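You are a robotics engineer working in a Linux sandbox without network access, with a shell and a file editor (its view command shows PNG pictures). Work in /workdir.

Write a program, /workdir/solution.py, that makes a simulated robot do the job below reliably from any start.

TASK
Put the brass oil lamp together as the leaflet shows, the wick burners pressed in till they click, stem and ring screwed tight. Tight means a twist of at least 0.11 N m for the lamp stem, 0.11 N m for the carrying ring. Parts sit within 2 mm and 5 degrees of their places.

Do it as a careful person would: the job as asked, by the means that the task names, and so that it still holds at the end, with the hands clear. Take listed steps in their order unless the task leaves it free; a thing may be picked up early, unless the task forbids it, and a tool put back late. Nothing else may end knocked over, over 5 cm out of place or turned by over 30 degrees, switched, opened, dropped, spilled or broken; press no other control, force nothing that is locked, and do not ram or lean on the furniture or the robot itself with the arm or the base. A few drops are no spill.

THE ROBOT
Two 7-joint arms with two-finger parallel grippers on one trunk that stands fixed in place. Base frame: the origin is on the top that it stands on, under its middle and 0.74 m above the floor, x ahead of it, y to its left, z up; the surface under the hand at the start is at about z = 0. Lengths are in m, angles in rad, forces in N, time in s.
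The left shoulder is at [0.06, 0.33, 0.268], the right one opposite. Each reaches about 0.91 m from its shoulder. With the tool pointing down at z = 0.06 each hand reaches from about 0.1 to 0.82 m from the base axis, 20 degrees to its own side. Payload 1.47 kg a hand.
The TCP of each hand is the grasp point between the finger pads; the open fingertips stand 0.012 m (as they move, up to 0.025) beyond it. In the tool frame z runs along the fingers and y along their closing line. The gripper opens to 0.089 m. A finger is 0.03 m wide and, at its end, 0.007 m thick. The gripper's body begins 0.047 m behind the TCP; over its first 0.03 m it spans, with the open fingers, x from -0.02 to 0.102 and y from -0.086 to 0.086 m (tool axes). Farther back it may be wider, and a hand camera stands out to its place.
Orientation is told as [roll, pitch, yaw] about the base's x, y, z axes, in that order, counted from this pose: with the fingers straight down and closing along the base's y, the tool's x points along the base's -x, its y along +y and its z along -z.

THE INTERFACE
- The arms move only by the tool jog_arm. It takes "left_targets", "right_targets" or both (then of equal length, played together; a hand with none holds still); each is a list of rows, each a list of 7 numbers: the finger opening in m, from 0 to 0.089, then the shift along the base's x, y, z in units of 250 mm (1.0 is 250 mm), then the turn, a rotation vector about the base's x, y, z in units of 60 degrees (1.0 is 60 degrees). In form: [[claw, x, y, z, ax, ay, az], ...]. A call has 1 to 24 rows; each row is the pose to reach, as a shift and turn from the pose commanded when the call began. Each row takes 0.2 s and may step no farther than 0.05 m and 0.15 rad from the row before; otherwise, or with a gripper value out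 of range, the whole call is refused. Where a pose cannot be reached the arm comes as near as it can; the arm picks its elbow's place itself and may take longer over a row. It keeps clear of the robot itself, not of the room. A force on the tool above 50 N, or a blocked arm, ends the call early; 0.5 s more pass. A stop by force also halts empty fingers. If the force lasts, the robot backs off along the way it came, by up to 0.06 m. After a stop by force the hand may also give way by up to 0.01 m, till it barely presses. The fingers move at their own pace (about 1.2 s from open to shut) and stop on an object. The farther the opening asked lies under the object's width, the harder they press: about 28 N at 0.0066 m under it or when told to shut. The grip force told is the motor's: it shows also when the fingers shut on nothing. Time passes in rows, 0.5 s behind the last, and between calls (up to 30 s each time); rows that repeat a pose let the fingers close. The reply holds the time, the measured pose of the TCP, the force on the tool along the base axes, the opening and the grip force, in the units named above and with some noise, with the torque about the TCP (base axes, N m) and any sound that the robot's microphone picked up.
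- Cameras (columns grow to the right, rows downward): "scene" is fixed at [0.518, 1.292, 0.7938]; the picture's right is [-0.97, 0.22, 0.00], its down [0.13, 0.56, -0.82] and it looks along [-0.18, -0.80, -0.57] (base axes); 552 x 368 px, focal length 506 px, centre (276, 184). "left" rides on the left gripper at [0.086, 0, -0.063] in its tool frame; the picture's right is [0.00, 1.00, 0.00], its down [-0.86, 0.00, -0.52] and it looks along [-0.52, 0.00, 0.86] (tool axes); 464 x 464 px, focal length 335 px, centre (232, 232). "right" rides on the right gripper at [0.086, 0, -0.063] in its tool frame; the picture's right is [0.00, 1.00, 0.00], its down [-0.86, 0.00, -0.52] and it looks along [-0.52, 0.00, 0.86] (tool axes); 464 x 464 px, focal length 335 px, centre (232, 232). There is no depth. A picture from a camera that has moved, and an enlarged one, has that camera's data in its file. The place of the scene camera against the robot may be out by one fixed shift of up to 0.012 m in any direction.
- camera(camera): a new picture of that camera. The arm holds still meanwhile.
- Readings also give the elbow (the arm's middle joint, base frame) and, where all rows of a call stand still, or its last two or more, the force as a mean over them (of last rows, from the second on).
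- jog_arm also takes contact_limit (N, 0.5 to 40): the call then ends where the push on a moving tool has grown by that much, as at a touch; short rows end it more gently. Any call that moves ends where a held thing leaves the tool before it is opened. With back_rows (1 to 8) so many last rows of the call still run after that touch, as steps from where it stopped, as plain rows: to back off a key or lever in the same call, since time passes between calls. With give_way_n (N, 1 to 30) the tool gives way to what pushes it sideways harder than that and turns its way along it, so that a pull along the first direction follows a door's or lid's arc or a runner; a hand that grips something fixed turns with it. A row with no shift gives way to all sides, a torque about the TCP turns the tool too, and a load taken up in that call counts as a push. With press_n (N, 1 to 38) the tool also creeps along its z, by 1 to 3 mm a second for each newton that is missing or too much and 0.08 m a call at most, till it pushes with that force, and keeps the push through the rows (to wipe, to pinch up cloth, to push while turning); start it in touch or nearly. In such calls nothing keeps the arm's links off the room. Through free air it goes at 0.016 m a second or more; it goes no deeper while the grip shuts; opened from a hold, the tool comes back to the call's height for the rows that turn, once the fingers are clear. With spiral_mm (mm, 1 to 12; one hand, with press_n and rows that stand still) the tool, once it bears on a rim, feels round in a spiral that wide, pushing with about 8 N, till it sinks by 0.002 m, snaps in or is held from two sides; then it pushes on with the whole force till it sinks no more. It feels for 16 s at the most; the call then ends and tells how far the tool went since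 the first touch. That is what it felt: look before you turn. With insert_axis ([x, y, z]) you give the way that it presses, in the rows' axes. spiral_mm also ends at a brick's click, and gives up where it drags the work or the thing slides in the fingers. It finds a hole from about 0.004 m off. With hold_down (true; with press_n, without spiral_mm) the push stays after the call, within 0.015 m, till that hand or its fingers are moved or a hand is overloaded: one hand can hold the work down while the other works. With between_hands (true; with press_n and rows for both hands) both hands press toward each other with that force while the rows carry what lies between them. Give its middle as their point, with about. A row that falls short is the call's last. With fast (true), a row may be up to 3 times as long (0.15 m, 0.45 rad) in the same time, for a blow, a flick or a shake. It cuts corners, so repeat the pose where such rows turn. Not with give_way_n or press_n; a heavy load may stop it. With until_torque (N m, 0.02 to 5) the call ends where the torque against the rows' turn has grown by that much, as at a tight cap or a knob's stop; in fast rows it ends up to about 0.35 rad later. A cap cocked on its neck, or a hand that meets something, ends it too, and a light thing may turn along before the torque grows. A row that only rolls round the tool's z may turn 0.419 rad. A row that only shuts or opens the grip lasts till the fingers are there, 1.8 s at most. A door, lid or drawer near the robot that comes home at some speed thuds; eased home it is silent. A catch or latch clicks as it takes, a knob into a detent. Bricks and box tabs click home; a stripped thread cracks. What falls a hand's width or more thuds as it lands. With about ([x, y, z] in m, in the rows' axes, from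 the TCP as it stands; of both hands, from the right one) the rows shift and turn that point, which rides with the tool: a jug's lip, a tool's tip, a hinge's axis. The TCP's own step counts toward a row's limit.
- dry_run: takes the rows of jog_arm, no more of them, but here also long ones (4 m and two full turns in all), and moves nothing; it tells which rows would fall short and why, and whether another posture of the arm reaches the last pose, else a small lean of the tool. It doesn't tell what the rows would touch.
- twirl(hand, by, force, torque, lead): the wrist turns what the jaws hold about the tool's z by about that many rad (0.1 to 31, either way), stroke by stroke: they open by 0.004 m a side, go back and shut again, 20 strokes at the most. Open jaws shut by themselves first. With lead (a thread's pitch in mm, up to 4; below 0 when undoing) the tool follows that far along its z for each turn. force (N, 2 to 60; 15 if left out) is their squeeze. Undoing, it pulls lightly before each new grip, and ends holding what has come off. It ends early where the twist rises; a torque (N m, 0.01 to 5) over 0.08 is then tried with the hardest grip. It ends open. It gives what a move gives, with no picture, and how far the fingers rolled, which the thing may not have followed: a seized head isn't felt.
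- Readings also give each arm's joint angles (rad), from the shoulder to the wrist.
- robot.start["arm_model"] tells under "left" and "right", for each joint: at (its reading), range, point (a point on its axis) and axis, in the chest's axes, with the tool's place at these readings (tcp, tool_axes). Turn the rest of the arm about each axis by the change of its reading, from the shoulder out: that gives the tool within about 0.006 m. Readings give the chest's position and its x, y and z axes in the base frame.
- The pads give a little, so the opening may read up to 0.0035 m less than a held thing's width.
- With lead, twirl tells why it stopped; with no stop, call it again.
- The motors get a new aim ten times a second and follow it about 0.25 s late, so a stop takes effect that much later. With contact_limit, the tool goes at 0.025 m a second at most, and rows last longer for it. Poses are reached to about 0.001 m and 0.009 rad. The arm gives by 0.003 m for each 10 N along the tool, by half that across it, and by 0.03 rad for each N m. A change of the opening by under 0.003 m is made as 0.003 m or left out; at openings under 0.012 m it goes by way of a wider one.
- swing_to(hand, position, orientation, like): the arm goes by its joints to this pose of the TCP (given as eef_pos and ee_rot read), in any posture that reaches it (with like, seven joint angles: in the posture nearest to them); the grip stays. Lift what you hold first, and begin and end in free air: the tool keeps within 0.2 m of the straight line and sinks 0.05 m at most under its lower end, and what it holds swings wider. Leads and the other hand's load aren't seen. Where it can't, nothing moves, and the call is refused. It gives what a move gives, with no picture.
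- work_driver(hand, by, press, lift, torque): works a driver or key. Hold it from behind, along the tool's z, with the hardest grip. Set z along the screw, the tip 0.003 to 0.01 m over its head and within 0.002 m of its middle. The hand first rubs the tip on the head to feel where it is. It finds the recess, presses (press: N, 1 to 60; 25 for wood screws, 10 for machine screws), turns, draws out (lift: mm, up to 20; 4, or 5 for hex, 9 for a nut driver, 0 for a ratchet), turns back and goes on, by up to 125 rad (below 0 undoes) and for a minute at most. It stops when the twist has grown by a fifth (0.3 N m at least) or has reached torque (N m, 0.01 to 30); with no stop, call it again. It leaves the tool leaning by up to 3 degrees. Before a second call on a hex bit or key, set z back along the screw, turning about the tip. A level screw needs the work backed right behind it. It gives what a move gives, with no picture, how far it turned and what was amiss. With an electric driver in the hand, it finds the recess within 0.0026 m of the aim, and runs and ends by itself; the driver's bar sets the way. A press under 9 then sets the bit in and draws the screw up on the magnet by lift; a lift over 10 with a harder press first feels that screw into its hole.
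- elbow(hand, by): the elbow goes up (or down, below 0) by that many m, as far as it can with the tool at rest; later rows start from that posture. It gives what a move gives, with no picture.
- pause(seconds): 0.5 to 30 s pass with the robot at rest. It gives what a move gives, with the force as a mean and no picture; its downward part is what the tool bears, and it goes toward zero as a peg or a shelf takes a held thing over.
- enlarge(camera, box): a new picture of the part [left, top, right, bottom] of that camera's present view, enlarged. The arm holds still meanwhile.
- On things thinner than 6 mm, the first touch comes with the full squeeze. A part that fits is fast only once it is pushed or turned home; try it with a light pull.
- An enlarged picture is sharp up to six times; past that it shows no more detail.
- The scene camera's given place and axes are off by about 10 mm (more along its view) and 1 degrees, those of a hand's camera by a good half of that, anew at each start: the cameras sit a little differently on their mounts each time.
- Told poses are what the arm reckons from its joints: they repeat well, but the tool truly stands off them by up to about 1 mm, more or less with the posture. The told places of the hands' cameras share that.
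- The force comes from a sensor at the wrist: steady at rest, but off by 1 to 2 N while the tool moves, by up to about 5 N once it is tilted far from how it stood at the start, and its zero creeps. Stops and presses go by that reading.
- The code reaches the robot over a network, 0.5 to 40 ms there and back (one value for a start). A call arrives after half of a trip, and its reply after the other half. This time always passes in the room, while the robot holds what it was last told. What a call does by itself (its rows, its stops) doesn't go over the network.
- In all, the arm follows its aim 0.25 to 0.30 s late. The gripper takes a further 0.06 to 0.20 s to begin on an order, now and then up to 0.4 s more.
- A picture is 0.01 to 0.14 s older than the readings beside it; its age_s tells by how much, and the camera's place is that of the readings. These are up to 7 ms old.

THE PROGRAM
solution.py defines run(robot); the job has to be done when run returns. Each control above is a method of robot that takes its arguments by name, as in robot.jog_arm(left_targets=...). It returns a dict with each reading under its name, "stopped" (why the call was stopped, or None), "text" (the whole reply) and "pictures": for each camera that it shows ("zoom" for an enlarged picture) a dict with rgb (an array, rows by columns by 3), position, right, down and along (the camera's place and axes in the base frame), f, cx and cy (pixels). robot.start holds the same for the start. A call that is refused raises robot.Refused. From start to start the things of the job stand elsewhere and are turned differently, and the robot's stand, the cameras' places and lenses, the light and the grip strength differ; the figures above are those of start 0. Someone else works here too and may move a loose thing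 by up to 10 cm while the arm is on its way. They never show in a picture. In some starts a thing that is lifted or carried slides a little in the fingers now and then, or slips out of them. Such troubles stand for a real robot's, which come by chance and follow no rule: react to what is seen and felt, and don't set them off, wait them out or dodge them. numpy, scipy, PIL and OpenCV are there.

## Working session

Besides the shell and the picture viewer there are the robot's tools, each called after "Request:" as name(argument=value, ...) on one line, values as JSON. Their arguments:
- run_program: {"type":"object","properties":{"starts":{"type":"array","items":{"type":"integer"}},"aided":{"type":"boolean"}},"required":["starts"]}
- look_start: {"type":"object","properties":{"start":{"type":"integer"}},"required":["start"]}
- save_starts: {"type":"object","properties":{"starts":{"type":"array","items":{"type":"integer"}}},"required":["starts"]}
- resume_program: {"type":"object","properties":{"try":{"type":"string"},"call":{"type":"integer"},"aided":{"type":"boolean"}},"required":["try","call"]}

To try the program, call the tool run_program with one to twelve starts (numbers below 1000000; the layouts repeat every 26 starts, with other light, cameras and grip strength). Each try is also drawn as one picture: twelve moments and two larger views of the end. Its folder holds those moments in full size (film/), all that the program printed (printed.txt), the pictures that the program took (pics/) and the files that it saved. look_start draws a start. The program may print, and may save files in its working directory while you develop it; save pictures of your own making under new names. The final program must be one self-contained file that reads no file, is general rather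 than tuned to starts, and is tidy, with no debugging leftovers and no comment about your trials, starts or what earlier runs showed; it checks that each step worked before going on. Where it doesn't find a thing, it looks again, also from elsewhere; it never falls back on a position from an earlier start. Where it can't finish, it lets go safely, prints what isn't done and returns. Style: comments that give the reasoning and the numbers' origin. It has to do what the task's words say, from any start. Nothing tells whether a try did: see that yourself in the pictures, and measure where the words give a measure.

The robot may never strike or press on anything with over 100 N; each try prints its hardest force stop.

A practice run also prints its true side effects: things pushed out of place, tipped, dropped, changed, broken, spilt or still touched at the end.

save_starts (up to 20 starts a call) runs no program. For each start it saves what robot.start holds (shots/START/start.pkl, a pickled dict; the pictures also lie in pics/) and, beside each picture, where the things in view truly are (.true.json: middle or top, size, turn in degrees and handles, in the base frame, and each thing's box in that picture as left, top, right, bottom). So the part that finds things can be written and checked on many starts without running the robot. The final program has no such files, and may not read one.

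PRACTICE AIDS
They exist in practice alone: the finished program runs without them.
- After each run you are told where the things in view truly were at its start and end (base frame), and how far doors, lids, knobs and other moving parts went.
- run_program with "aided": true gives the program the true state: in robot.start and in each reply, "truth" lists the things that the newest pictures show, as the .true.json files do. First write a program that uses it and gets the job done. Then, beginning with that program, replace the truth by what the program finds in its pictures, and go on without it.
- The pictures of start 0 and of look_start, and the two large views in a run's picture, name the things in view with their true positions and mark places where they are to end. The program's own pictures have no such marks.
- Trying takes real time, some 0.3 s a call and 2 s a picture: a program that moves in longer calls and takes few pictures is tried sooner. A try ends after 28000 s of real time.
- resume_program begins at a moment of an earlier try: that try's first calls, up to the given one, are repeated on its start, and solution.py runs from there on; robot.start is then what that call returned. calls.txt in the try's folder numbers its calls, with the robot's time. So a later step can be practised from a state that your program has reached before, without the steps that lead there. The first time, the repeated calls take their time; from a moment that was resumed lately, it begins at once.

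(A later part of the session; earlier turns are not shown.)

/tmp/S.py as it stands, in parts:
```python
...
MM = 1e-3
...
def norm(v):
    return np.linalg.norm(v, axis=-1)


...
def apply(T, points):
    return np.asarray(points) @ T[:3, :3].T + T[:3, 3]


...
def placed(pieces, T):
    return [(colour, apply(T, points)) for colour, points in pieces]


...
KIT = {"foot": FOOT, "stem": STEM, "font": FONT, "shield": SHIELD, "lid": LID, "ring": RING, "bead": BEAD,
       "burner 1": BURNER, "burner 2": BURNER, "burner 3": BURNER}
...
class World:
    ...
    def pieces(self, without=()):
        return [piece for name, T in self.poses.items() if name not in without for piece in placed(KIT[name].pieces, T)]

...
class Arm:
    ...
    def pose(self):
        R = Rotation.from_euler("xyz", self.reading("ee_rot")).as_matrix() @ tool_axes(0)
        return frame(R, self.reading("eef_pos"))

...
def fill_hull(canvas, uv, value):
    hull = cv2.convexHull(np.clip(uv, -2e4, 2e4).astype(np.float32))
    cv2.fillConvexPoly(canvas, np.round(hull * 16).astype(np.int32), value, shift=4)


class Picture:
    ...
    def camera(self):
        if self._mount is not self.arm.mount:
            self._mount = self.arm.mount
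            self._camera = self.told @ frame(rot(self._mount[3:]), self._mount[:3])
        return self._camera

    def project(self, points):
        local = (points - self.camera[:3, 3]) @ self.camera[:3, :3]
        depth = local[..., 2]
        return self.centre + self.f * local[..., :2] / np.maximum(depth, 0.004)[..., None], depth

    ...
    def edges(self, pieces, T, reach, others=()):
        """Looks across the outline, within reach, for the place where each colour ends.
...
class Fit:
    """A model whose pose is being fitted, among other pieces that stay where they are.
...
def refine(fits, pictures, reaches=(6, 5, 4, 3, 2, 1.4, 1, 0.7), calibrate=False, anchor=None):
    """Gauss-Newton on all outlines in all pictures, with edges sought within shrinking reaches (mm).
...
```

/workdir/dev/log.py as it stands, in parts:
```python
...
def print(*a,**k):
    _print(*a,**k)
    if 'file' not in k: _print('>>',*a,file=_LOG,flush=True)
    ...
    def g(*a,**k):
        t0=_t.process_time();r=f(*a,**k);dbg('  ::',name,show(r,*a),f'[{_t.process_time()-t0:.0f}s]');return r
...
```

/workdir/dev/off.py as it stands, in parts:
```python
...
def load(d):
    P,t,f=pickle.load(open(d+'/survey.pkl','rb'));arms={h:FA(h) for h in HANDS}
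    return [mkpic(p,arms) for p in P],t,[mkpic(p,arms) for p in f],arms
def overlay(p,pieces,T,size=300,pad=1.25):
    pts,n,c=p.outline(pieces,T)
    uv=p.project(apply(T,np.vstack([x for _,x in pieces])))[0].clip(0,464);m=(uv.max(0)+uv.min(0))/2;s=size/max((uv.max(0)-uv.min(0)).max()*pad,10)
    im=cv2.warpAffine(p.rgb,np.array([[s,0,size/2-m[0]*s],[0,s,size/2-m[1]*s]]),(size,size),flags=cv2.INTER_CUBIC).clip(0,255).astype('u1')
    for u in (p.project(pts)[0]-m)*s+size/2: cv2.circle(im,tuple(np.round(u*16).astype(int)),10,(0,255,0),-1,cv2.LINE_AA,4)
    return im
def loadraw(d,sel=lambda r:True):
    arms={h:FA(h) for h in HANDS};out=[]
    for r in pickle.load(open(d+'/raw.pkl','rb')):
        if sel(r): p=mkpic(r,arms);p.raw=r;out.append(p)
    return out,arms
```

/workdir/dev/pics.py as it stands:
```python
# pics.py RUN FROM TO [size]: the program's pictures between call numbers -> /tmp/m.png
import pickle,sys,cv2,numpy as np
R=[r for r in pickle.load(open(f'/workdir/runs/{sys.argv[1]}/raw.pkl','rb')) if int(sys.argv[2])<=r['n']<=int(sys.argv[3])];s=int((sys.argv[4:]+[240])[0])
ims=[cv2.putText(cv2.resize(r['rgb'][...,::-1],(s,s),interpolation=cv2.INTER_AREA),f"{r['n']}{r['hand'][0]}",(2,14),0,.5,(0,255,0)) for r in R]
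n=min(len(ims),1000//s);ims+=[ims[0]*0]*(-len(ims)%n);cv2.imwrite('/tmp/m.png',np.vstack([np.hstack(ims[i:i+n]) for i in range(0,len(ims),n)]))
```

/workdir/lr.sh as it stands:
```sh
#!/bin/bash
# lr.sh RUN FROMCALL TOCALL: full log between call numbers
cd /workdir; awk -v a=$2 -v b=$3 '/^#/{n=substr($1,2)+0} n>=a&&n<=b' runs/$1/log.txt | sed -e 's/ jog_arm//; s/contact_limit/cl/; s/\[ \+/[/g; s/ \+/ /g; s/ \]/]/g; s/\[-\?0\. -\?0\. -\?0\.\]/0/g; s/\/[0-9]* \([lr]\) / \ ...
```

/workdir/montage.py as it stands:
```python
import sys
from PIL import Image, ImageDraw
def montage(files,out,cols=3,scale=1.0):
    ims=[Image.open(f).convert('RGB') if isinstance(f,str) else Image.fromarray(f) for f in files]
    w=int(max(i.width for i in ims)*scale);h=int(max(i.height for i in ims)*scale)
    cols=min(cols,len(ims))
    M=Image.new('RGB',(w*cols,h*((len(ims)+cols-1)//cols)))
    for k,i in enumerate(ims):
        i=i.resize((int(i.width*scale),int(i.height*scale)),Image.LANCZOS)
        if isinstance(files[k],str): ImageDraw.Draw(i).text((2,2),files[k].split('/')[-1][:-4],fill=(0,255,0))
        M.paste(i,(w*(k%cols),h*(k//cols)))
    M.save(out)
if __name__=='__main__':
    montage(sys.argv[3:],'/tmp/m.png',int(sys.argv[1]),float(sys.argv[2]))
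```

```bash
cd /workdir && ./lr.sh 035_start52 358 440 "swing_to\|rot \[" | cut -c1-130 | head -90; grep -c . runs/035_start52/log.txt
```

```text
#359 t605 r 2x w0.000 [-0.5 0.9 -24.1] [0.2 0. 6.8] cl=4 -> [344.1 173.8 231.4] F [-0.2 0.1 -0.2] w0.0/23N
#360 t606 r 1x w0.000 [-0.1 0.3 0.] 0 -> [344. 174. 231.6] F [0. 0.2 -0.3] w0.0/23N
#361 t606 r 1x w0.000 [-0. 0.2 -0.] 0 -> [343.4 175.6 232.] F [-0.1 0. -0.4] w0.0/23N
#362 t607 r 1x w0.000 [0.3 -0.6 -0.] 0 -> [343.9 174. 231.5] F [-0.3 0. -0.4] w0.0/23N
#363 t608 r 1x w0.000 [0. 0.2 -0.] 0 -> [343.9 174.2 231.6] F [-0.2 0.1 -0.4] w0.0/23N
#365 t610 r 9x w0.000 [-0. -0. -25.1] 0 cl=4 -> [344.3 174.1 206.6] F [-0.1 0.1 -0.5] w0.0/23N
#366 t612 r pause  -> [344.3 174.1 206.9] F [-0.2 0. -0.4] w0.0/23N
#367 t614 r 18x w0.000 [-0. -0. -14.] 0 cl=2 -> [344.6 174.3 202.9] F [0. -0.2 0.4] w0.0/22N STOP8 CONTACT; the commanded pose now
#368 l enlarge
#369 t615 r 3x w0.000 [0. 0. -1.5] 0 -> [343.7 174.8 203.] F [0. -0.4 1.9] w0.0/22N
 rot 0
#370 t616 r 3x w0.000 [0.1 -0.2 -1.5] 0 -> [345. 174.6 202.8] F [-0.4 -0.6 4.5] w0.0/22N
#371 t617 r 3x w0.000 [-0.1 -0.2 -1.5] 0 -> [344.8 174.3 202.6] F [-0.4 -0.8 6.] w0.0/22N
#372 t618 r 3x w0.000 [-0.1 -0.2 -1.5] 0 -> [344.8 174.1 202.5] F [-0.4 -1. 7.3] w0.0/22N
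#373 t620 r 3x w0.000 [-0.1 -0.3 -1.5] 0 -> [345.1 174.5 202.3] F [-0.5 -0.8 9.8] w0.0/22N
#374 t621 r 3x w0.000 [-0.1 -0.3 -1.5] 0 -> [345.1 174.6 202.3] F [-0.5 -0.7 10.7] w0.0/22N
#375 t622 r 3x w0.000 [-0.1 -0.2 -1.5] 0 -> [345.2 174.6 202.1] F [-1. -2.2 14.] w0.0/22N
#376 t623 r 3x w0.000 [-0.3 -0.7 -1.5] 0 -> [345. 174.6 202.1] F [-0.2 -1.6 14.8] w0.0/23N
#377 t624 r 3x w0.000 [0. -0.5 -1.5] 0 -> [345.2 174.5 202.] F [-0.9 -1.7 16.1] w0.0/22N
#378 t625 r 3x w0.000 [-0.2 -0.5 -1.5] 0 -> [345.3 174.3 201.8] F [-0.6 -0.7 18.1] w0.0/22N
#379 t627 r 3x w0.000 [-0.1 -0.3 -1.5] 0 -> [345.2 174.3 201.8] F [-0.3 -1.9 19.8] w0.0/22N
#380 t628 r 3x w0.000 [-0. -0.6 -1.5] 0 -> [345.6 174.2 201.7] F [-1.4 -2.7 22.8] w0.0/22N
#381 t629 r 3x w0.000 [-0.4 -0.8 -1.5] 0 -> [345.6 172.6 201.1] F [-0.7 -4.2 23.9] w0.0/22N heard: snap
#382 t630 r 3x w0.000 [-0.1 -1.3 -1.5] 0 -> [345.6 172.5 201.] F [-0.5 -2.7 25.5] w0.0/22N
#383 t631 r 3x w0.000 [-0.1 -0.8 -1.5] 0 -> [345.6 172.1 201.] F [-0.1 -2. 26.] w0.0/22N
#384 t632 r 3x w0.000 [0. -0.6 -1.5] 0 -> [345.7 172.1 200.9] F [-0.5 -2.8 28.8] w0.0/22N
#385 t634 r 3x w0.000 [-0.1 -0.9 -1.5] 0 -> [346.1 171.6 200.8] F [-0.7 -1.5 29.4] w0.0/22N
#386 t635 r 3x w0.000 [-0.2 -0.5 -1.5] 0 -> [345.9 171.4 200.8] F [0.4 -0.3 31.1] w0.0/22N
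#387 t636 r 3x w0.000 [0.1 -0.2 -1.5] 0 -> [346.1 171.3 200.8] F [-0.3 -0.4 32.4] w0.0/22N
#388 t637 r 3x w0.000 [-0.1 -0.2 -1.5] 0 -> [346.1 171.4 200.7] F [-0.6 -2.3 35.6] w0.0/22N
#389 t638 r 3x w0.000 [-0.1 -0.7 -1.5] 0 -> [346.5 171.3 200.7] F [-1.4 -2.6 37.] w0.0/22N
#390 t640 r 3x w0.000 [-0.4 -0.8 -1.5] 0 -> [346.4 171.1 200.7] F [0.1 -0.7 38.8] w0.0/22N
#391 t641 r 3x w0.000 [0.1 -0.3 -1.5] 0 -> [346.4 171.1 200.7] F [-0.2 -1.1 40.1] w0.0/23N
#392 l enlarge
#393 t644 r 14x w0.000 [0. 0. 40.] 0 -> [341.7 163.2 209.] F [-0.4 0. -0.4] w0.0/23N
#394 t645 r 2x w0.000 [-0.1 -0. 20.] 0 -> [341.8 163.3 228.3] F [-0.1 0.2 -0.5] w0.0/22N
#396 r enlarge
#398 r enlarge
  F4 oil font q0.96 [207 178] [357.3 228.9 118.4] lean1.1 yaw-13.5 moved [-0.2 0.7 0.4] [1. -0.2 0.6] [0s]
  F5 wick burner q0.69 [103 65] [344. 174.9 144.5] lean1.3 yaw-0.6 moved [0.1 0.1 -1.7] [2.1 -0. -7.] [0s]
 :: measure [344.4 175.2 144.1] lean1.7 yaw-10.4 lamp [357.2 229.1 118.] lean1.1 yaw-13.6 [1s]
 :: inspect 0.2 mm high [1s]
#400 r enlarge
#402 r enlarge
 :: recognise burner 2 q0.95 [180 315] [336.6 -142.8 7.] lean90.0 yaw-64.9 [0s]
 :: plan burner 2 c3.3 l w14 pitch -0>-90 roll -0 [13. 21.] [3s]
#403 t662 l 2x w0.024 0 0 -> [209. 542.4 408.2] F [-0.2 0. -0.1] w24.1/0N
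#410 t676 l 1x w0.024 [0.9 -1.3 -14.] [0.1 0.3 0.] -> [352.1 -168.8 84.4] F [0. -0.2 0.1] w24.1/0N
#411 l enlarge
#412 t678 l 2x w0.024 [-0.1 -1.2 -21.4] [-0.2 -0.2 0.] cl=6 -> [351.9 -169.5 63.] F [-0.4 0. 0.2] w24.1/0N
#414 t679 l pause  -> [351.9 -169.4 62.9] F [-0.1 -0.2 0.1] w24.1/0N
#415 t681 l 6x w0.024 [-0. -0. -28.9] 0 cl=4 -> [351.6 -169.6 33.7] F [-0.2 0. 0.] w24.1/0N
#416 t682 l 4x w0.024 [-0. -0. -5.7] 0 cl=4 -> [351.9 -169.5 28.7] F [0. 0.1 0.1] w24.1/0N
#417 t683 l pause  -> [351.9 -169.4 28.7] F [0. 0.1 0.1] w24.1/0N
#418 t685 l 2x w0.004 0 0 -> [351.8 -169.4 28.7] F [-0.1 0. -0.2] w13.6/25N
#419 t686 l 1x w0.004 [0. 0. 20.] 0 cl=15 -> [351.4 -169.6 48.4] F [0. -0.2 -0.3] w13.6/24N
#420 t688 l 5x w0.004 [0. 0. 60.] 0 -> [352.3 -169.4 108.4] F [-0.2 0.1 -0.4] w13.6/24N
#423 t697 l 1x w0.004 [-0.2 -0.7 -18.1] [0.1 -0.3 -0.] cl=6 -> [332.5 281.4 203.8] F [0.1 -0.2 -0.5] w13.6/24N
#424 l enlarge
#428 r enlarge
  F6 oil font q0.94 [153 236] [357.8 227.5 119.6] lean1.1 yaw-13.7 moved [0.5 -1.5 1.6] [-0.1 -0.2 -0.1] [0s]
  F7 wick burner q0.72 [106 175] [314.8 263.6 172.1] lean2.3 yaw-136.0 moved [0.5 1. 2.] [18.8 -18.8 -0.8] [1s]
#431 r enlarge
  F8 oil font q0.94 [152 239 194] [357.6 227.7 119.2] lean1.1 yaw-13.6 moved [0.3 -1.3 1.2] [-0. -0.1 0.] [0s]
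  F9 wick burner q0.63 [121 154 32] [319.9 268.5 172.8] lean1.8 yaw-134.8 moved [2.2 2.1 -1.5] [1. -1.1 0.2] [1s]
#433 r enlarge
  F10 oil font q0.95 [153 239 193 190] [357.5 227.9 119.1] lean1.1 yaw-13.5 moved [0.3 -1.2 1.1] [-0. -0.1 0.] [0s]
  F11 wick burner q0.58 [102 184 29 83] [313. 262.5 177.] lean1.8 yaw-137.5 moved [-1.1 -0.2 -0.1] [18.8 -18.6 -2.4] [2s]
Traceback (most recent call last):
 File "solution.py", line 2537, in run
 try: f(robot)
 ~^^^^^^^
 File "solution.py", line 2554, in run
 job.let_go(job.enter(name, SHANK - 4 * MM, SHANK)[0])
 ~~~~~~~~~^^^^^^^^^^^^^^^^^^^^^^^^^^^^^
 File "solution.py", line 2200, in enter
 arm, meeting = self.line_up(name)
 ~~~~~~~~~~~~^^^^^^
 File "solution.py", line 2139, in line_up
 part = self.measure_load(arm)
 File "solution.py", line 2164, in measure_load
 part = self.scout.measure(arm, name, guesses, stiffness, target, min(mouths, key=lambda m: norm(m - part[:3, 3])))
 File "solution.py", line 2504, in g
 t0=_t.process_time();r=f(*a,**k);dbg(' ::',name,show(r,*a),f'[{_t.process_time()-t0:.0f}s]');return r
 ~^^^^^^^^
 File "solution.py", line 1914, in measure
 raise Misplaced(f"the {shape.name} is not as expected")
<run_path>.Misplaced: the wick burner is not as expected

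199
```

```bash
cd /workdir && python3 dev/pics.py 035_start52 368 433 330; cat dev/showfit.py
```

```text
# showfit.py RUN F1 F2 ... : overlays of logged fits
exec(open('/workdir/dev/off.py').read())
from PIL import Image
d='/workdir/runs/'+sys.argv[1];F=pickle.load(open(d+'/fits.pkl','rb'));rows=[]
for k in sys.argv[2:]:
    f=F[int(k)];P,_=loadraw(d,lambda r:r['n'] in f['pics']);sh=[s for s in KIT.values() if s.name==f['name']][0]
    rows+=[overlay(p,sh.pieces,f['pose'],300,1.6) for p in P]
n=min(4,len(rows));rows+=[rows[0]*0]*(-len(rows)%n)
Image.fromarray(np.vstack([np.hstack(rows[i:i+n]) for i in range(0,len(rows),n)])).save('/tmp/m.png')
```

View /tmp/m.png

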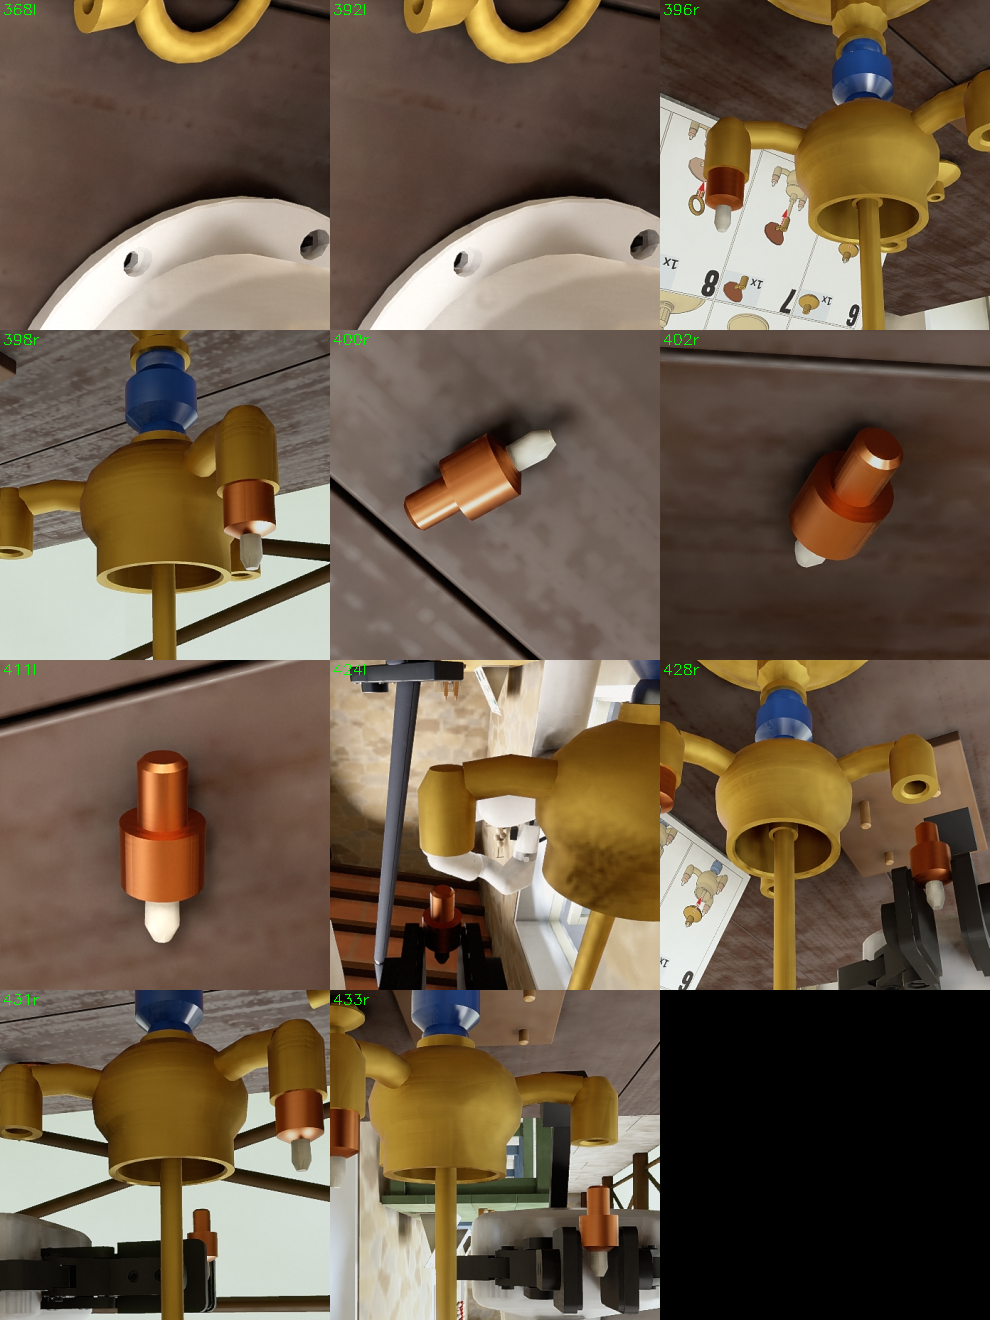

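```bash
cd /workdir && export OMP_NUM_THREADS=1 OPENBLAS_NUM_THREADS=1 && python3 dev/showfit.py 035_start52 7 5 11 && sed -n 95,325p src/60_picture.py
```

```text
    def sees(self, points):
        uv, depth = self.project(points)
        return (depth > 0.03) & (sample(self.cover, np.round(uv)) > depth)

    def shows(self, material, points):
        return sample(self.maps[material], self.project(points)[0]) / 255

    def project_pieces(self, pieces, T):
        cuts = np.cumsum([len(points) for _, points in pieces])[:-1]
        world = apply(T, np.vstack([points for _, points in pieces]))
        return np.split(self.project(world)[0], cuts), np.split(world, cuts)

    def outline(self, pieces, T, others=()):
        """Points on the model's outline: place in space, outward normal in the picture, colour.
        Left out are those that the other pieces hide, or back with the same colour."""
        uvs, worlds = self.project_pieces(pieces, T)
        low = np.maximum(np.min([uv.min(0) for uv in uvs], 0), 0) - 3
        span = (np.minimum(np.max([uv.max(0) for uv in uvs], 0), self.cover.shape[::-1]) + 3 - low).max()
        scale = 400 / max(span, 10)
        canvas = np.zeros((400, 400), np.uint8)
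        points, normals, colours = [], [], []
        for (colour, _), uv, world in zip(pieces, uvs, worlds):
            uv = (uv - low) * scale
            fill_hull(canvas, uv, 255)
            ring = cv2.convexHull(uv.astype(np.float32), returnPoints=False)[:, 0]
            ring = np.r_[ring, ring[0]]
            sides = np.diff(uv[ring], axis=0)
            along = np.r_[0, np.cumsum(norm(sides))]
            where = np.interp(np.arange(2, along[-1], max(6, scale, along[-1] / 400)), along, np.arange(len(ring)))
            side, share = where.astype(int), (where % 1)[:, None]
            points.append(world[ring[side]] + share * (world[ring[side + 1]] - world[ring[side]]))
            normals.append(unit(sides[side][:, ::-1] * [1, -1]))
            colours += [colour] * len(side)
        points, normals, colours = np.vstack(points), np.vstack(normals), np.array(colours, str)
        at, depth = self.project(points)
        beside = (at - low) * scale + 2.5 * normals
        # Steel mirrors its surroundings and has no colour to go by.
        keep = (sample(canvas, beside, 255) == 0) & self.sees(points) & (colours != "steel")
        if others:
            for (colour, _), uv, world in zip(others, *self.project_pieces(others, np.eye(4))):
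                uv = (uv - low) * scale
                if (uv.max(0) > 0).all() and (uv.min(0) < 400).all():
                    canvas[:] = 0
                    fill_hull(canvas, uv, 255)
                    behind = (colours != colour) & (self.project(world.mean(0))[1] > depth + 0.008)
                    keep &= behind | (sample(canvas, beside) == 0)
        return points[keep], normals[keep], colours[keep]

    def edges(self, pieces, T, reach, others=()):
        """Looks across the outline, within reach, for the place where each colour ends.
        Gives the points, their outward directions in space, the offsets (m) and how plain each is."""
        points, normals, colours = self.outline(pieces, T, others)
        if not len(points):
            return points, points, np.zeros(0), np.zeros(0)
        uv, depth = self.project(points)
        span = max(reach * self.f / np.median(depth), 2.0)
        step = max(span / 14, 0.7)
        n = int(span / step) + 5
        offsets = np.arange(-n, n + 1) * step
        lines = uv[:, None] + offsets[:, None] * normals[:, None]
        coloured = np.zeros(lines.shape[:2])
        for colour in set(colours):
            coloured[colours == colour] = sample(self.maps[colour], lines[colours == colour]) / 255
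        across = np.array([1, 1, 1, 1, 0, -1, -1, -1, -1]) / 4
        rgb = sample(self.rgb, lines)
        # Before a background of like colour, a sharp step in brightness still counts for a little.
        contrast = norm(ndimage.correlate1d(np.log(rgb + 12), across, axis=1))
        faint = 0.3 * ndimage.correlate1d(coloured, across.clip(0), axis=1) * ramp(contrast, 0.2, 0.45)
        fall = np.maximum(ndimage.correlate1d(coloured, across, axis=1), faint)
        slope = norm(np.gradient(rgb, axis=1))
        free = ndimage.minimum_filter1d(sample(self.cover, np.round(lines)), 5, axis=1) > depth[:, None] - 0.004
        merit = fall * np.sqrt(slope) * free * np.exp(-0.7 * (offsets / span) ** 2)
        k, rows = merit[:, 4:-4].argmax(1) + 4, np.arange(len(uv))
        plain = ramp((fall * free)[rows, k], 0.15, 0.5)
        k += slope[rows[:, None], k[:, None] + [-1, 0, 1]].argmax(1) - 1
        a, b, c = (slope[rows, k + i] for i in (-1, 0, 1))
        pixels = offsets[k] + step * np.clip(0.5 * (a - c) / np.minimum(a - 2 * b + c, -1e-6), -0.6, 0.6)
        local = np.c_[normals, -((uv - self.centre) * normals).sum(1) / self.f]
        found = points, local @ self.camera[:3, :3].T, pixels * depth / self.f, plain
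        lit = rgb[:, n - 4:n + 5].max((1, 2)) > 30       # a shaded edge before a black finger tells nothing
        return [column[free[:, n] & (lit | (plain > 0.5))] for column in found]


# ---------------------------------------------------------------- fitting models to pictures

def freedom(shift, turn, axes=np.eye(3)):
    """Stiffness that holds a fit to its first guess: spreads in mm and degrees along the axes."""
    spread = np.r_[np.broadcast_to(shift, 3) * MM, np.broadcast_to(turn, 3) * DEG]
    both = np.kron(np.eye(2), axes)
    return both @ np.diag(spread ** -2.0) @ both.T


ON_TABLE = freedom((20, 20, 0.05), (0.02, 0.02, 20))
ANYHOW = freedom(10, 15)
MOUNT_PRIOR = freedom(6, 0.6)       # as the robot's data sheet gives it
ARM_ERROR = 0.5 * MM                # spread of the tool's true place about the told one


class Fit:
    """A model whose pose is being fitted, among other pieces that stay where they are.
    quality is the share of its outline that lies on edges, support the number of such points in each
    picture; spread is how uncertain the pivot's place is against that of the last model fitted with it."""

    def __init__(self, pieces, pose, stiffness, others=(), pivot=None):
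        self.pieces, self.pose, self.stiffness, self.others = pieces, pose, stiffness, others
        self.pivot = np.vstack([points for _, points in pieces]).mean(0) if pivot is None else pivot
        self.moved, self.quality, self.support, self.spread = np.zeros(6), 0.0, {}, np.inf


def refine(fits, pictures, reaches=(6, 5, 4, 3, 2, 1.4, 1, 0.7), calibrate=False, anchor=None):
    """Gauss-Newton on all outlines in all pictures, with edges sought within shrinking reaches (mm).
    Each picture may shift by the arm's error, except the anchor: the poses then come out as the arm
    in that posture reckons them.  With calibrate, the cameras' mounts are unknowns too."""
    mounts = 6 * len(fits)
    size = mounts + 12 + 4 * len(pictures)
    slips = np.zeros((len(pictures), 4))        # each picture's shift, and by how many pixels blur swells things
    arms = {p.arm.hand: p.arm for p in pictures}
    for reach in np.array(reaches) * MM:
        H, g = np.zeros((size, size)), np.zeros(size)

        def prior(at, stiffness, value):
            H[at:at + len(value), at:at + len(value)] += stiffness
            g[at:at + len(value)] -= stiffness @ value

        for i, hand in enumerate(HANDS):
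            if calibrate and hand in arms:
                prior(mounts + 6 * i, MOUNT_PRIOR, arms[hand].mount)
            else:
                prior(mounts + 6 * i, 1e16 * np.eye(6), np.zeros(6))
        for j, slip in enumerate(slips):
            spread = np.array([1e-6 if pictures[j] is anchor else ARM_ERROR] * 3 + [0.3])
            prior(mounts + 12 + 4 * j, np.diag(spread ** -2.0), slip)
        for i, fit in enumerate(fits):
            prior(6 * i, fit.stiffness, fit.moved)
            pivot = apply(fit.pose, fit.pivot)
            fit.support, count = {}, 0
            for j, picture in enumerate(pictures):
                if not picture.sees(apply(fit.pose, np.vstack([p[::6] for _, p in fit.pieces]))).any():
                    continue
                points, out, offset, plain = picture.edges(fit.pieces, shifted(fit.pose, slips[j, :3]), reach, fit.others)
                if len(points) < 12:
                    continue
                C = picture.camera
                pixel = norm(pivot - C[:3, 3]) / picture.f
                offset -= pixel * slips[j, 3]
                fit.support[picture] = np.sum((plain > 0.3) & (np.abs(offset) < max(0.6 * MM, pixel)))
                count += len(points)
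                J = np.c_[out, np.cross(points - pivot, out),
                          -out @ C[:3, :3], -np.cross(points - C[:3, 3], out) @ C[:3, :3], out, np.full(len(out), pixel)]
                # Neighbouring points err alike, so a picture counts as 40 of them at most.
                weight = (plain / (1 + (offset / max(reach / 2.5, 0.7 * pixel)) ** 2) ** 2
                          * min(1, 40 / len(points)) / max(0.12 * MM, 0.3 * pixel) ** 2)
                m, s = mounts + 6 * HANDS.index(picture.arm.hand), mounts + 12 + 4 * j
                at = np.r_[6 * i:6 * i + 6, m:m + 6, s:s + 4]
                H[np.ix_(at, at)] += J.T @ (J * weight[:, None])
                g[at] += J.T @ (weight * offset)
            fit.quality = sum(fit.support.values()) / max(count, 1)
        step = np.linalg.solve(H, g)
        for i, fit in enumerate(fits):
            d = step[6 * i:6 * i + 6]
            fit.pose = shifted(turned(fit.pose, d[3:], apply(fit.pose, fit.pivot)), d[:3])
            fit.moved = fit.moved + d
        for i, hand in enumerate(HANDS):
            if calibrate and hand in arms:
                arms[hand].mount = arms[hand].mount + step[mounts + 6 * i:mounts + 6 * i + 6]
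        slips += step[mounts + 12:].reshape(-1, 4)
    for i, fit in enumerate(fits[:-1]):
        apart = np.eye(3, size, 6 * i) - np.eye(3, size, mounts - 6)
        fit.spread = np.sqrt(np.linalg.eigvalsh(apart[:2] @ np.linalg.solve(H, apart[:2].T)).max())
    return fits[0]


def any_way_up(shape):
    """Directions all round the part, some 20 degrees apart, leaving out those that look alike."""
    ups = []
    for polar in np.arange(0, 181, 20 if shape.fold else 15) * DEG:
        count = max(1, round(16 * np.sin(polar) / shape.fold)) if shape.fold else 1
        for around in np.arange(count) * 2 * np.pi / (count * max(shape.fold, 1)):
            ups.append(np.sin(polar) * level(around - np.pi / 2) + np.cos(polar) * EZ)
    return ups


def resting_poses(shape, rests):
    """The ways the part may lie, each with its middle over the origin and its lowest point at z = 0."""
    for up in rests:
        upright = abs(up[2]) > 0.999
        for yaw in np.arange(0, 360 / (shape.fold or 360) if upright else 360, 15) * DEG:
            R = rot(EZ * yaw) @ rot(least_turn(up, EZ))
            yield frame(R, np.r_[-(R @ shape.middle)[:2], -(shape.corners @ R[2]).min()])


def match(shape, pictures, spot, radius, others, rests):
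    """Coarse search round a spot on the table: slides the silhouette of each resting pose over the
    colour maps.  What the other parts explain doesn't count.  Gives (score, pose), best first."""
    spot = np.r_[spot[:2], 0]
    cell = np.clip(shape.reach / 22, 1 * MM, 2.2 * MM)
    steps = np.arange(-radius, radius + 1e-9, cell)
    places = spot + grid(steps, steps, (0, 0.008, 0.016))        # on the table or up on a board
    half = int((shape.reach + 0.007) / cell)
    extent = half + int((1.4 * radius + 0.02 + (shape is STEM) * 0.1) / cell)
    colours = sorted({colour for colour, _ in shape.pieces})
    crops = []
    for picture in pictures:
        centre, depth = picture.project(spot + 0.02 * EZ)
        scale = max(depth, 0.03) / picture.f / cell
        uv = centre + grid(*[np.arange(-extent, extent + 1)] * 2)[:, ::-1].reshape(2 * extent + 1, -1, 2) / scale
        taken = np.zeros(uv.shape[:2], np.uint8)
        for _, piece in others:
            fill_hull(taken, (picture.project(piece)[0] - centre) * scale + extent, 1)
        usable = (sample(picture.cover, np.round(uv)) > depth) & (taken == 0)
        maps = {c: sample(cv2.GaussianBlur(picture.maps[c], (0, 0), 0.5 / scale), uv) / np.float32(255) for c in colours}
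        own = np.max([m for c, m in maps.items() if c not in ("pale", "steel")], 0) * usable
        crops.append((picture, centre, scale, np.dstack([(1.5 * m - 0.5) * usable for m in maps.values()] + [-own])))
    found = []
    for T in resting_poses(shape, rests):
        middle, score = apply(T, shape.middle), 0
        for picture, centre, scale, evidence in crops:
            origin = picture.project(spot + middle)[0]
            labels = np.zeros((2 * half + 1,) * 2, np.uint8)
            uvs, worlds = picture.project_pieces(shape.pieces, shifted(T, spot))
            for i in np.argsort([-norm(w.mean(0) - picture.told[:3, 3]) for w in worlds]):
                fill_hull(labels, (uvs[i] - origin) * scale + half, colours.index(shape.pieces[i][0]) + 1)
            band = (cv2.dilate(labels, np.ones((7, 7), np.uint8)) > 0) & (labels == 0)
            template = np.dstack([labels == i + 1 for i in range(len(colours))] + [band]).astype(np.float32)
            scores = cv2.matchTemplate(evidence, template, cv2.TM_CCORR) / max((labels > 0).sum(), 1)
            score = score + sample(scores, (picture.project(places + middle)[0] - centre) * scale + extent - half, -1)
        found.append((score.max() / len(crops), shifted(T, places[score.argmax()])))
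    return sorted(found, key=lambda f: -f[0])
```

View /tmp/m.png

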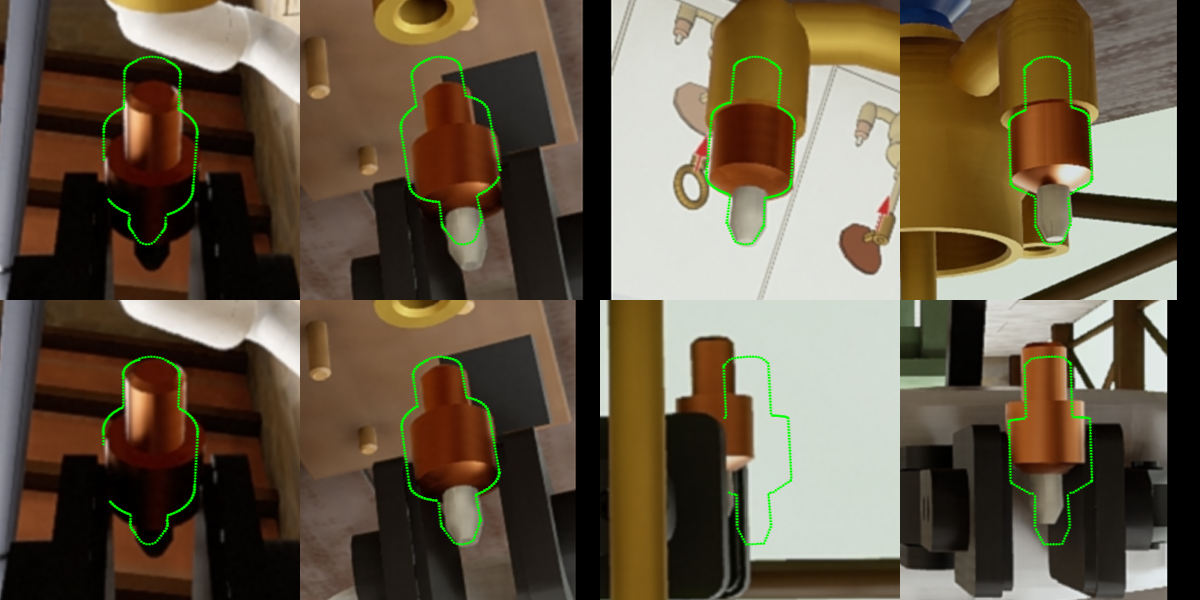

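```bash
cd /workdir && cat dev/off.py dev/refit.py && sed -n 1,94p src/60_picture.py
```

```text
import glob,pickle,sys,time,types
sys.path.insert(0,'/workdir')
from montage import montage
exec(''.join(open(f).read() for f in sorted(glob.glob('/workdir/src/*.py'))))
np.set_printoptions(precision=2,suppress=True,linewidth=200)
class FA:
    world=World([np.array([.06,.33,0]),np.array([.06,-.33,0])])
    def __init__(s,h): s.hand=h;s.mount=np.zeros(6);s.white=np.ones(3,np.float32);s.other=types.SimpleNamespace(body=lambda:s._b[len(POST)+len(ARM_BALLS):],pose=frame(p=(0,0,5)),width=0.05)
    def body(s): return s._b[len(POST):]
def mkpic(p,arms):
    a=arms[p['hand']];a.pose=p['tool'];a.width=p['opening'];a._b=p['robot_balls'];T=p['told']
    if 'opose' in p: a.other.pose=p['opose'];a.other.width=p['owidth'];a.mount=p['mount'];a.white=p['white']
    r=Picture(dict(rgb=p['rgb'],f=p['f'],cx=p['centre'][0]+.5,cy=p['centre'][1]+.5,right=T[:3,0],down=T[:3,1],along=T[:3,2],position=T[:3,3]),a)
    if 'opose' not in p:
        for b in a._b[len(POST)+2*len(ARM_BALLS):]: r.block(b[:3]+0.9*b[3]*unit(grid(*[(-1,-.3,.3,1)]*3)))
    return r
def load(d):
    P,t,f=pickle.load(open(d+'/survey.pkl','rb'));arms={h:FA(h) for h in HANDS}
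    return [mkpic(p,arms) for p in P],t,[mkpic(p,arms) for p in f],arms
def overlay(p,pieces,T,size=300,pad=1.25):
    pts,n,c=p.outline(pieces,T)
    uv=p.project(apply(T,np.vstack([x for _,x in pieces])))[0].clip(0,464);m=(uv.max(0)+uv.min(0))/2;s=size/max((uv.max(0)-uv.min(0)).max()*pad,10)
    im=cv2.warpAffine(p.rgb,np.array([[s,0,size/2-m[0]*s],[0,s,size/2-m[1]*s]]),(size,size),flags=cv2.INTER_CUBIC).clip(0,255).astype('u1')
    for u in (p.project(pts)[0]-m)*s+size/2: cv2.circle(im,tuple(np.round(u*16).astype(int)),10,(0,255,0),-1,cv2.LINE_AA,4)
    return im
def loadraw(d,sel=lambda r:True):
    arms={h:FA(h) for h in HANDS};out=[]
    for r in pickle.load(open(d+'/raw.pkl','rb')):
        if sel(r): p=mkpic(r,arms);p.raw=r;out.append(p)
    return out,arms
# refit.py RUN Fpart... : replays measure's fits (lamp fit is Fpart-1)
exec(open('/workdir/dev/off.py').read())
d='/workdir/runs/'+sys.argv[1];F=pickle.load(open(d+'/fits.pkl','rb'))
for k in sys.argv[2:] or range(1,len(F),2):
    k=int(k);P,_=loadraw(d,lambda r:r['n'] in F[k]['pics']);fs=[]
    for f in (F[k],F[k-1]):
        sh=[s for s in KIT.values() if s.name==f['name']][0];fs.append(first_good(sh,[f['guess']],P,f['stiffness'],f['others']))
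    fs[0].pivot=np.zeros(3)
    if sh is not FONT: fs[1].stiffness=freedom((20,20,2),(.2,.2,20))
    if sh is STEM: fs[1].pivot=EZ*min(.206,fs[0].pose[2,3])
    refine(fs,P,(4,3,2,2,1.4,1,.7,.5),anchor=P[0])
    print(k,F[k]['name'],*[f"q{f.quality:.2f} {np.round(list(f.qualities.values()),2)} {f.pose[:3,3]*1e3} {lean(f.pose)/DEG:.1f}" for f in fs],f'spread {fs[0].spread*1e3:.2f}')
# ---------------------------------------------------------------- pictures

def ramp(x, low, high):
    return np.clip((x - low) / (high - low), 0, 1)


def chroma(rgb):
    """Log ratios red to green and green to blue, which do not depend on the exposure."""
    logs = np.log(rgb + 12.0)      # the offset keeps the grain of dark places small
    return logs[..., 0] - logs[..., 1], logs[..., 1] - logs[..., 2]


def sample(image, uv, outside=0):
    flat = np.clip(uv, -5, 5000).astype(np.float32).reshape(-1, 2)
    padded = np.vstack([flat, np.zeros((1000 - len(flat) % 1000, 2), np.float32)]).reshape(-1, 1000, 2)
    values = cv2.remap(image, padded, None, cv2.INTER_LINEAR, borderValue=outside)
    return values.reshape(-1, *image.shape[2:])[:len(flat)].reshape(uv.shape[:-1] + image.shape[2:])


def fill_hull(canvas, uv, value):
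    hull = cv2.convexHull(np.clip(uv, -2e4, 2e4).astype(np.float32))
    cv2.fillConvexPoly(canvas, np.round(hull * 16).astype(np.int32), value, shift=4)


class Picture:
    """One picture of a hand camera, with a map of how much each pixel looks like each material."""

    def __init__(self, data, arm):
        self.rgb = cv2.GaussianBlur(np.asarray(data["rgb"], np.float32), (0, 0), 0.7)
        self.f, self.centre = data["f"], np.array([data["cx"], data["cy"]]) - 0.5
        self.told = frame(rot(rotvec(np.c_[data["right"], data["down"], data["along"]])), data["position"])
        self.arm, self._mount, self._camera = arm, None, None
        self.cover = np.full(self.rgb.shape[:2], 9, np.float32)     # depth of what blocks the view
        for ball in np.vstack([POST] + [a.body()[:len(ARM_BALLS)] for a in (arm, arm.other)]):
            self.block(ball[:3] + 0.9 * ball[3] * unit(grid(*[(-1, -0.3, 0.3, 1)] * 3)))
        for _, corners in arm.world.stand:
            self.block(corners)
        self.block_boxes(arm.pose, hand_boxes(arm.width)[:8])
        self.block_boxes(arm.other.pose, hand_boxes(arm.other.width))
        self.classify()

    def classify(self):
        """Thresholds lie between the clusters in (red/green, green/blue): table (0.19, 0.12),
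        boards (0.33, 0.27), brass (0.25, above 0.5), copper (above 0.5, alike), bead (below 0)."""
        rgb = self.rgb * self.arm.white
        red, yellow = chroma(rgb)
        wood = (red > 0.11) & (red < 0.45) & (yellow < red + 0.02) & (self.cover > 5)
        shade = np.median(rgb[..., 1][wood]) + 5 if wood.mean() > 0.02 else 85
        r, g, b = np.moveaxis(rgb / min(shade, 100), -1, 0)
        brass = ramp(yellow - red, 0.08, 0.26) * ramp(yellow, 0.3, 0.48)
        copper = np.maximum(ramp(red, 0.44, 0.56), ramp(r - g, 0.55, 0.8)) * (1 - brass)
        # Polished copper mirrors the lamps.  Unlike white paint, such a glaring patch has a warm rim.
        glare = ramp(r, 2.1, 2.45)
        patches = ndimage.label(cv2.dilate(glare, np.ones((5, 5))) > 0)[0]
        rim = np.bincount(patches.ravel(), ((g < 2.3) * (np.maximum(copper, brass) - 0.08)).ravel())
        glare *= rim[patches] > 0
        pale = ramp(b, 1.1, 1.5) * ramp(-red, -0.15, -0.09) * ramp(red, -0.12, -0.05)
        self.maps = {"brass": brass, "copper": np.maximum(copper, glare * (1 - brass)), "dull copper": copper,
                     "pale": pale, "steel": pale, "blue": ramp(-red - yellow, 0.05, 0.4),
                     "board": ramp(yellow, 0.15, 0.24) * ramp(red, 0.2, 0.27) * ramp(g, 0.75, 0.95),
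                     "wood": ramp(red, 0.08, 0.14) * ramp(red - yellow, -0.06, 0)}
        self.maps = {name: np.uint8(255 * m) for name, m in self.maps.items()}

    @property
    def camera(self):
        if self._mount is not self.arm.mount:
            self._mount = self.arm.mount
            self._camera = self.told @ frame(rot(self._mount[3:]), self._mount[:3])
        return self._camera

    def project(self, points):
        local = (points - self.camera[:3, 3]) @ self.camera[:3, :3]
        depth = local[..., 2]
        return self.centre + self.f * local[..., :2] / np.maximum(depth, 0.004)[..., None], depth

    def block(self, corners, depth=None):
        """Notes a convex body that hides what lies behind it."""
        uv, depths = self.project(corners)
        if depths.max() > 0.02:
            mask = np.zeros(self.cover.shape, np.uint8)
            fill_hull(mask, uv[depths > 0.004], 1)
            np.minimum(self.cover, depth or depths.mean(), out=self.cover, where=mask > 0)

    def block_boxes(self, tool, boxes):
        """Fingers are close to what they hold, so their depth is worked out for each pixel."""
        view = inv(tool) @ self.camera
        for box in boxes:
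            uv, depths = self.project(apply(tool, box_corners(box)))
            if depths.min() > 0.004:
                mask = np.zeros(self.cover.shape, np.uint8)
                fill_hull(mask, uv, 1)
                v, u = np.nonzero(mask)
                rays = np.c_[(np.c_[u, v] - self.centre) / self.f, np.ones(len(u))] @ view[:3, :3].T
                self.cover[v, u] = np.minimum(self.cover[v, u], box_entry(box, view[:3, 3], rays))
```

```bash
cd /workdir && export OMP_NUM_THREADS=1 OPENBLAS_NUM_THREADS=1 && cat > dev/edges.py <<'EOF'
# edges.py RUN F [reach mm]: colour maps + found edges at the first guess, and the fit from it
exec(open('/workdir/dev/off.py').read())
from PIL import Image
d='/workdir/runs/'+sys.argv[1];F=pickle.load(open(d+'/fits.pkl','rb'));f=F[int(sys.argv[2])]
reach=float(sys.argv[3])*MM if len(sys.argv)>3 else 6*MM
P,_=loadraw(d,lambda r:r['n'] in f['pics']);sh=[s for s in KIT.values() if s.name==f['name']][0]
fit=refine([Fit(sh.pieces,f['guess'],f['stiffness'],f['others'])],P);print(fit.quality,list(fit.support.values()),fit.pose[:3,3]*1e3,fit.moved*[1e3,1e3,1e3,57,57,57])
rows=[[],[]];size=300
for p in P:
    T=f['guess'];uv=p.project(apply(T,sh.corners))[0].clip(0,464);m=(uv.max(0)+uv.min(0))/2;s=size/max((uv.max(0)-uv.min(0)).max()*1.6,10)
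    col=sh.pieces[0][0];img=np.dstack([p.maps[col],p.maps['pale'],p.rgb.mean(2)*0.5+(p.cover<1)*60])
    im=cv2.warpAffine(img.astype('f4'),np.array([[s,0,size/2-m[0]*s],[0,s,size/2-m[1]*s]]),(size,size)).clip(0,255).astype('u1')
    pts,out,off,pl=p.edges(sh.pieces,T,reach,f['others'])
    for a,b,w in zip(p.project(pts)[0],p.project(pts+out*off[:,None])[0],pl):
        cv2.circle(im,tuple(((a-m)*s+size/2).astype(int)),1,(0,255,255),-1)
        if w>0.05: cv2.circle(im,tuple(((b-m)*s+size/2).astype(int)),1,(255,255,int(255*w)),-1)
    rows[0].append(im);rows[1].append(overlay(p,sh.pieces,fit.pose,size,1.6))
Image.fromarray(np.vstack([np.hstack(r) for r in rows])).save('/tmp/m.png')
EOF
python3 dev/edges.py 035_start52 7; python3 dev/edges.py 035_start52 11
```

```text
0.713216957605985 [np.int64(112), np.int64(174)] [317.39 266.46 174.08] [ 0.03  0.37 -0.25 -0.05 -0.1   0.94]
0.5618153364632238 [np.int64(119), np.int64(159), np.int64(30), np.int64(51)] [319.74 268.74 172.95] [ 1.91  2.42 -1.39  1.23 -1.49 -3.44]
```

View /tmp/m.png

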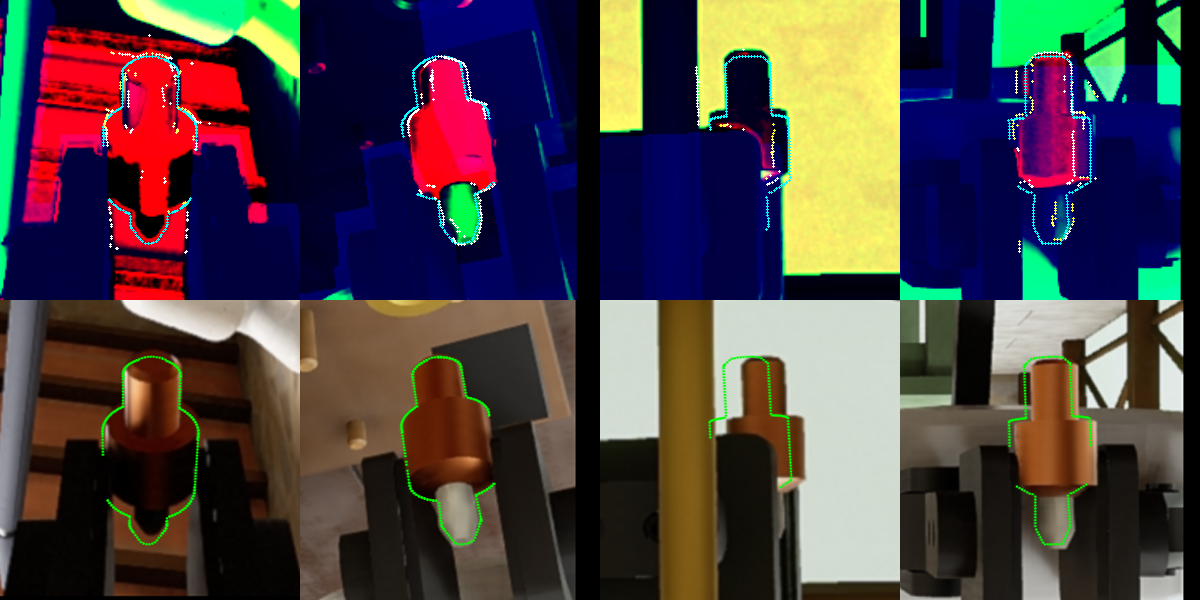

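```bash
cd /workdir && export OMP_NUM_THREADS=1 OPENBLAS_NUM_THREADS=1 && ls runs | tr '\n' ' ' && cat > dev/colstat.py <<'EOF'
exec(open('/workdir/dev/off.py').read())
import os
out=[]
for d in sorted(glob.glob('/workdir/runs/033*'))+['/workdir/runs/035_start52']:
    F=pickle.load(open(d+'/fits.pkl','rb'))
    need={n:[] for f in F for n in f['pics']}
    for f in F:
        for n in f['pics']: need[n]=[g for g in need[n] if g['name']!=f['name']]+[f]
    P,_=loadraw(d,lambda r:r['n'] in need)
    for p in P:
        for f in need[p.raw['n']]:
            sh=[s for s in KIT.values() if s.name==f['name']][0]
            T=f['guess'] if '035' in d else f['pose']
            allp=[(c,w,1) for c,w in placed(sh.pieces,T)]+[(c,w,0) for c,w in f['others']]
            lab=np.zeros(p.cover.shape,np.uint8);cols=['copper','brass','pale','blue','steel']
            for c,w,own in sorted(allp,key=lambda x:-norm(x[1].mean(0)-p.camera[:3,3])):
                if p.project(w)[1].min()>0.01: fill_hull(lab,p.project(w)[0],cols.index(c)+1 if own else 9)
            dep=p.project(apply(T,sh.middle))[1];lab[p.cover<dep+0.01]=9
            rgb=p.rgb*p.arm.white
            for k in (1,2):
                m=cv2.erode((lab==k).astype('u1'),np.ones((5,5)))>0;m&=~(cv2.erode((lab==k).astype('u1'),np.ones((17,17)))>0)
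                b=(cv2.dilate((lab==k).astype('u1'),np.ones((31,31)))>0)&(cv2.erode((lab==0).astype('u1'),np.ones((7,7)))>0)
                for mm,kk in ((m,k),(b,0)):
                    v=rgb[mm]
                    if len(v)>30: i=np.random.choice(len(v),200);out.append(np.c_[v[i],np.full(200,kk),p.maps['copper'][mm][i],p.maps['brass'][mm][i],p.rgb[mm][i]])
np.save('/tmp/col.npy',np.vstack(out))
EOF
time python3 dev/colstat.py && python3 - <<'EOF'
import numpy as np,cv2
from PIL import Image
D=np.load('/tmp/col.npy');L=np.log(D[:,:3]+12);red=L[:,0]-L[:,1];yel=L[:,1]-L[:,2]
ims=[]
for k in (1,2,0):
    m=D[:,3]==k;print(k,m.sum(),D[m,4].mean()/255,D[m,5].mean()/255)
    H=np.histogram2d(yel[m],red[m],bins=(160,130),range=((-.2,1.4),(-.2,1.1)))[0]/m.sum()
    ims.append(np.clip(np.log10(H+1e-9)+5,0,2.5)/2.5*255)
im=cv2.resize(np.dstack(ims).astype('u1')[::-1],None,fx=5,fy=5,interpolation=0).copy()
for v in np.arange(0,1.3,.2):
    cv2.line(im,(int((v+.2)*500),0),(int((v+.2)*500),800),(90,90,90));cv2.line(im,(0,800-int((v+.2)*500)),(650,800-int((v+.2)*500)),(90,90,90))
    cv2.putText(im,f'{v:.1f}',(int((v+.2)*500),795),0,.4,(255,255,255));cv2.putText(im,f'{v:.1f}',(0,800-int((v+.2)*500)),0,.4,(255,255,255))
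Image.fromarray(im).save('/tmp/m.png')
EOF
```

```text
003_start23 004_start23 005_start23 006_start23 007_start23 008_start0 008_start19 008_start24 008_start3 008_start8 008_start9 009_start0 009_start19 009_start22 009_start24 009_start3 009_start9 010_start23 010_start5 011_start23 012_start23 013_start23 014_start23 015_start23 016_start23 017_start23 018_start23 019_start23 020_start23 021_start23 022_start28 022_start31 022_start32 022_start37 023_start11 023_start12 023_start14 023_start15 023_start16 023_start2 023_start5 023_start6 024_start15 024_start16 024_start2 024_start23 025_start0 025_start1 025_start10 025_start12 025_start13 025_start17 025_start18 025_start3 025_start4 025_start7 025_start8 025_start9 026_start19 026_start20 026_start21 026_start22 026_start23 026_start24 026_start25 027_start4 028_start0 028_start1 028_start12 028_start16 028_start22 028_start25 028_start7 028_start9 029_start16 030_start12 031_start12 032_start1 033_start52 033_start53 033_start55 033_start56 033_start59 033_start61 033_start64 033_start68 034_start4 034_start9 035_start52 1 33400 0.726741927908888 0.18676212281319715
2 119200 0.027907652322674035 0.9330475062508226
0 151800 0.29167898938231424 0.02258182851533235
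real	0m37.278s
user	0m35.527s
sys	0m1.409s
```

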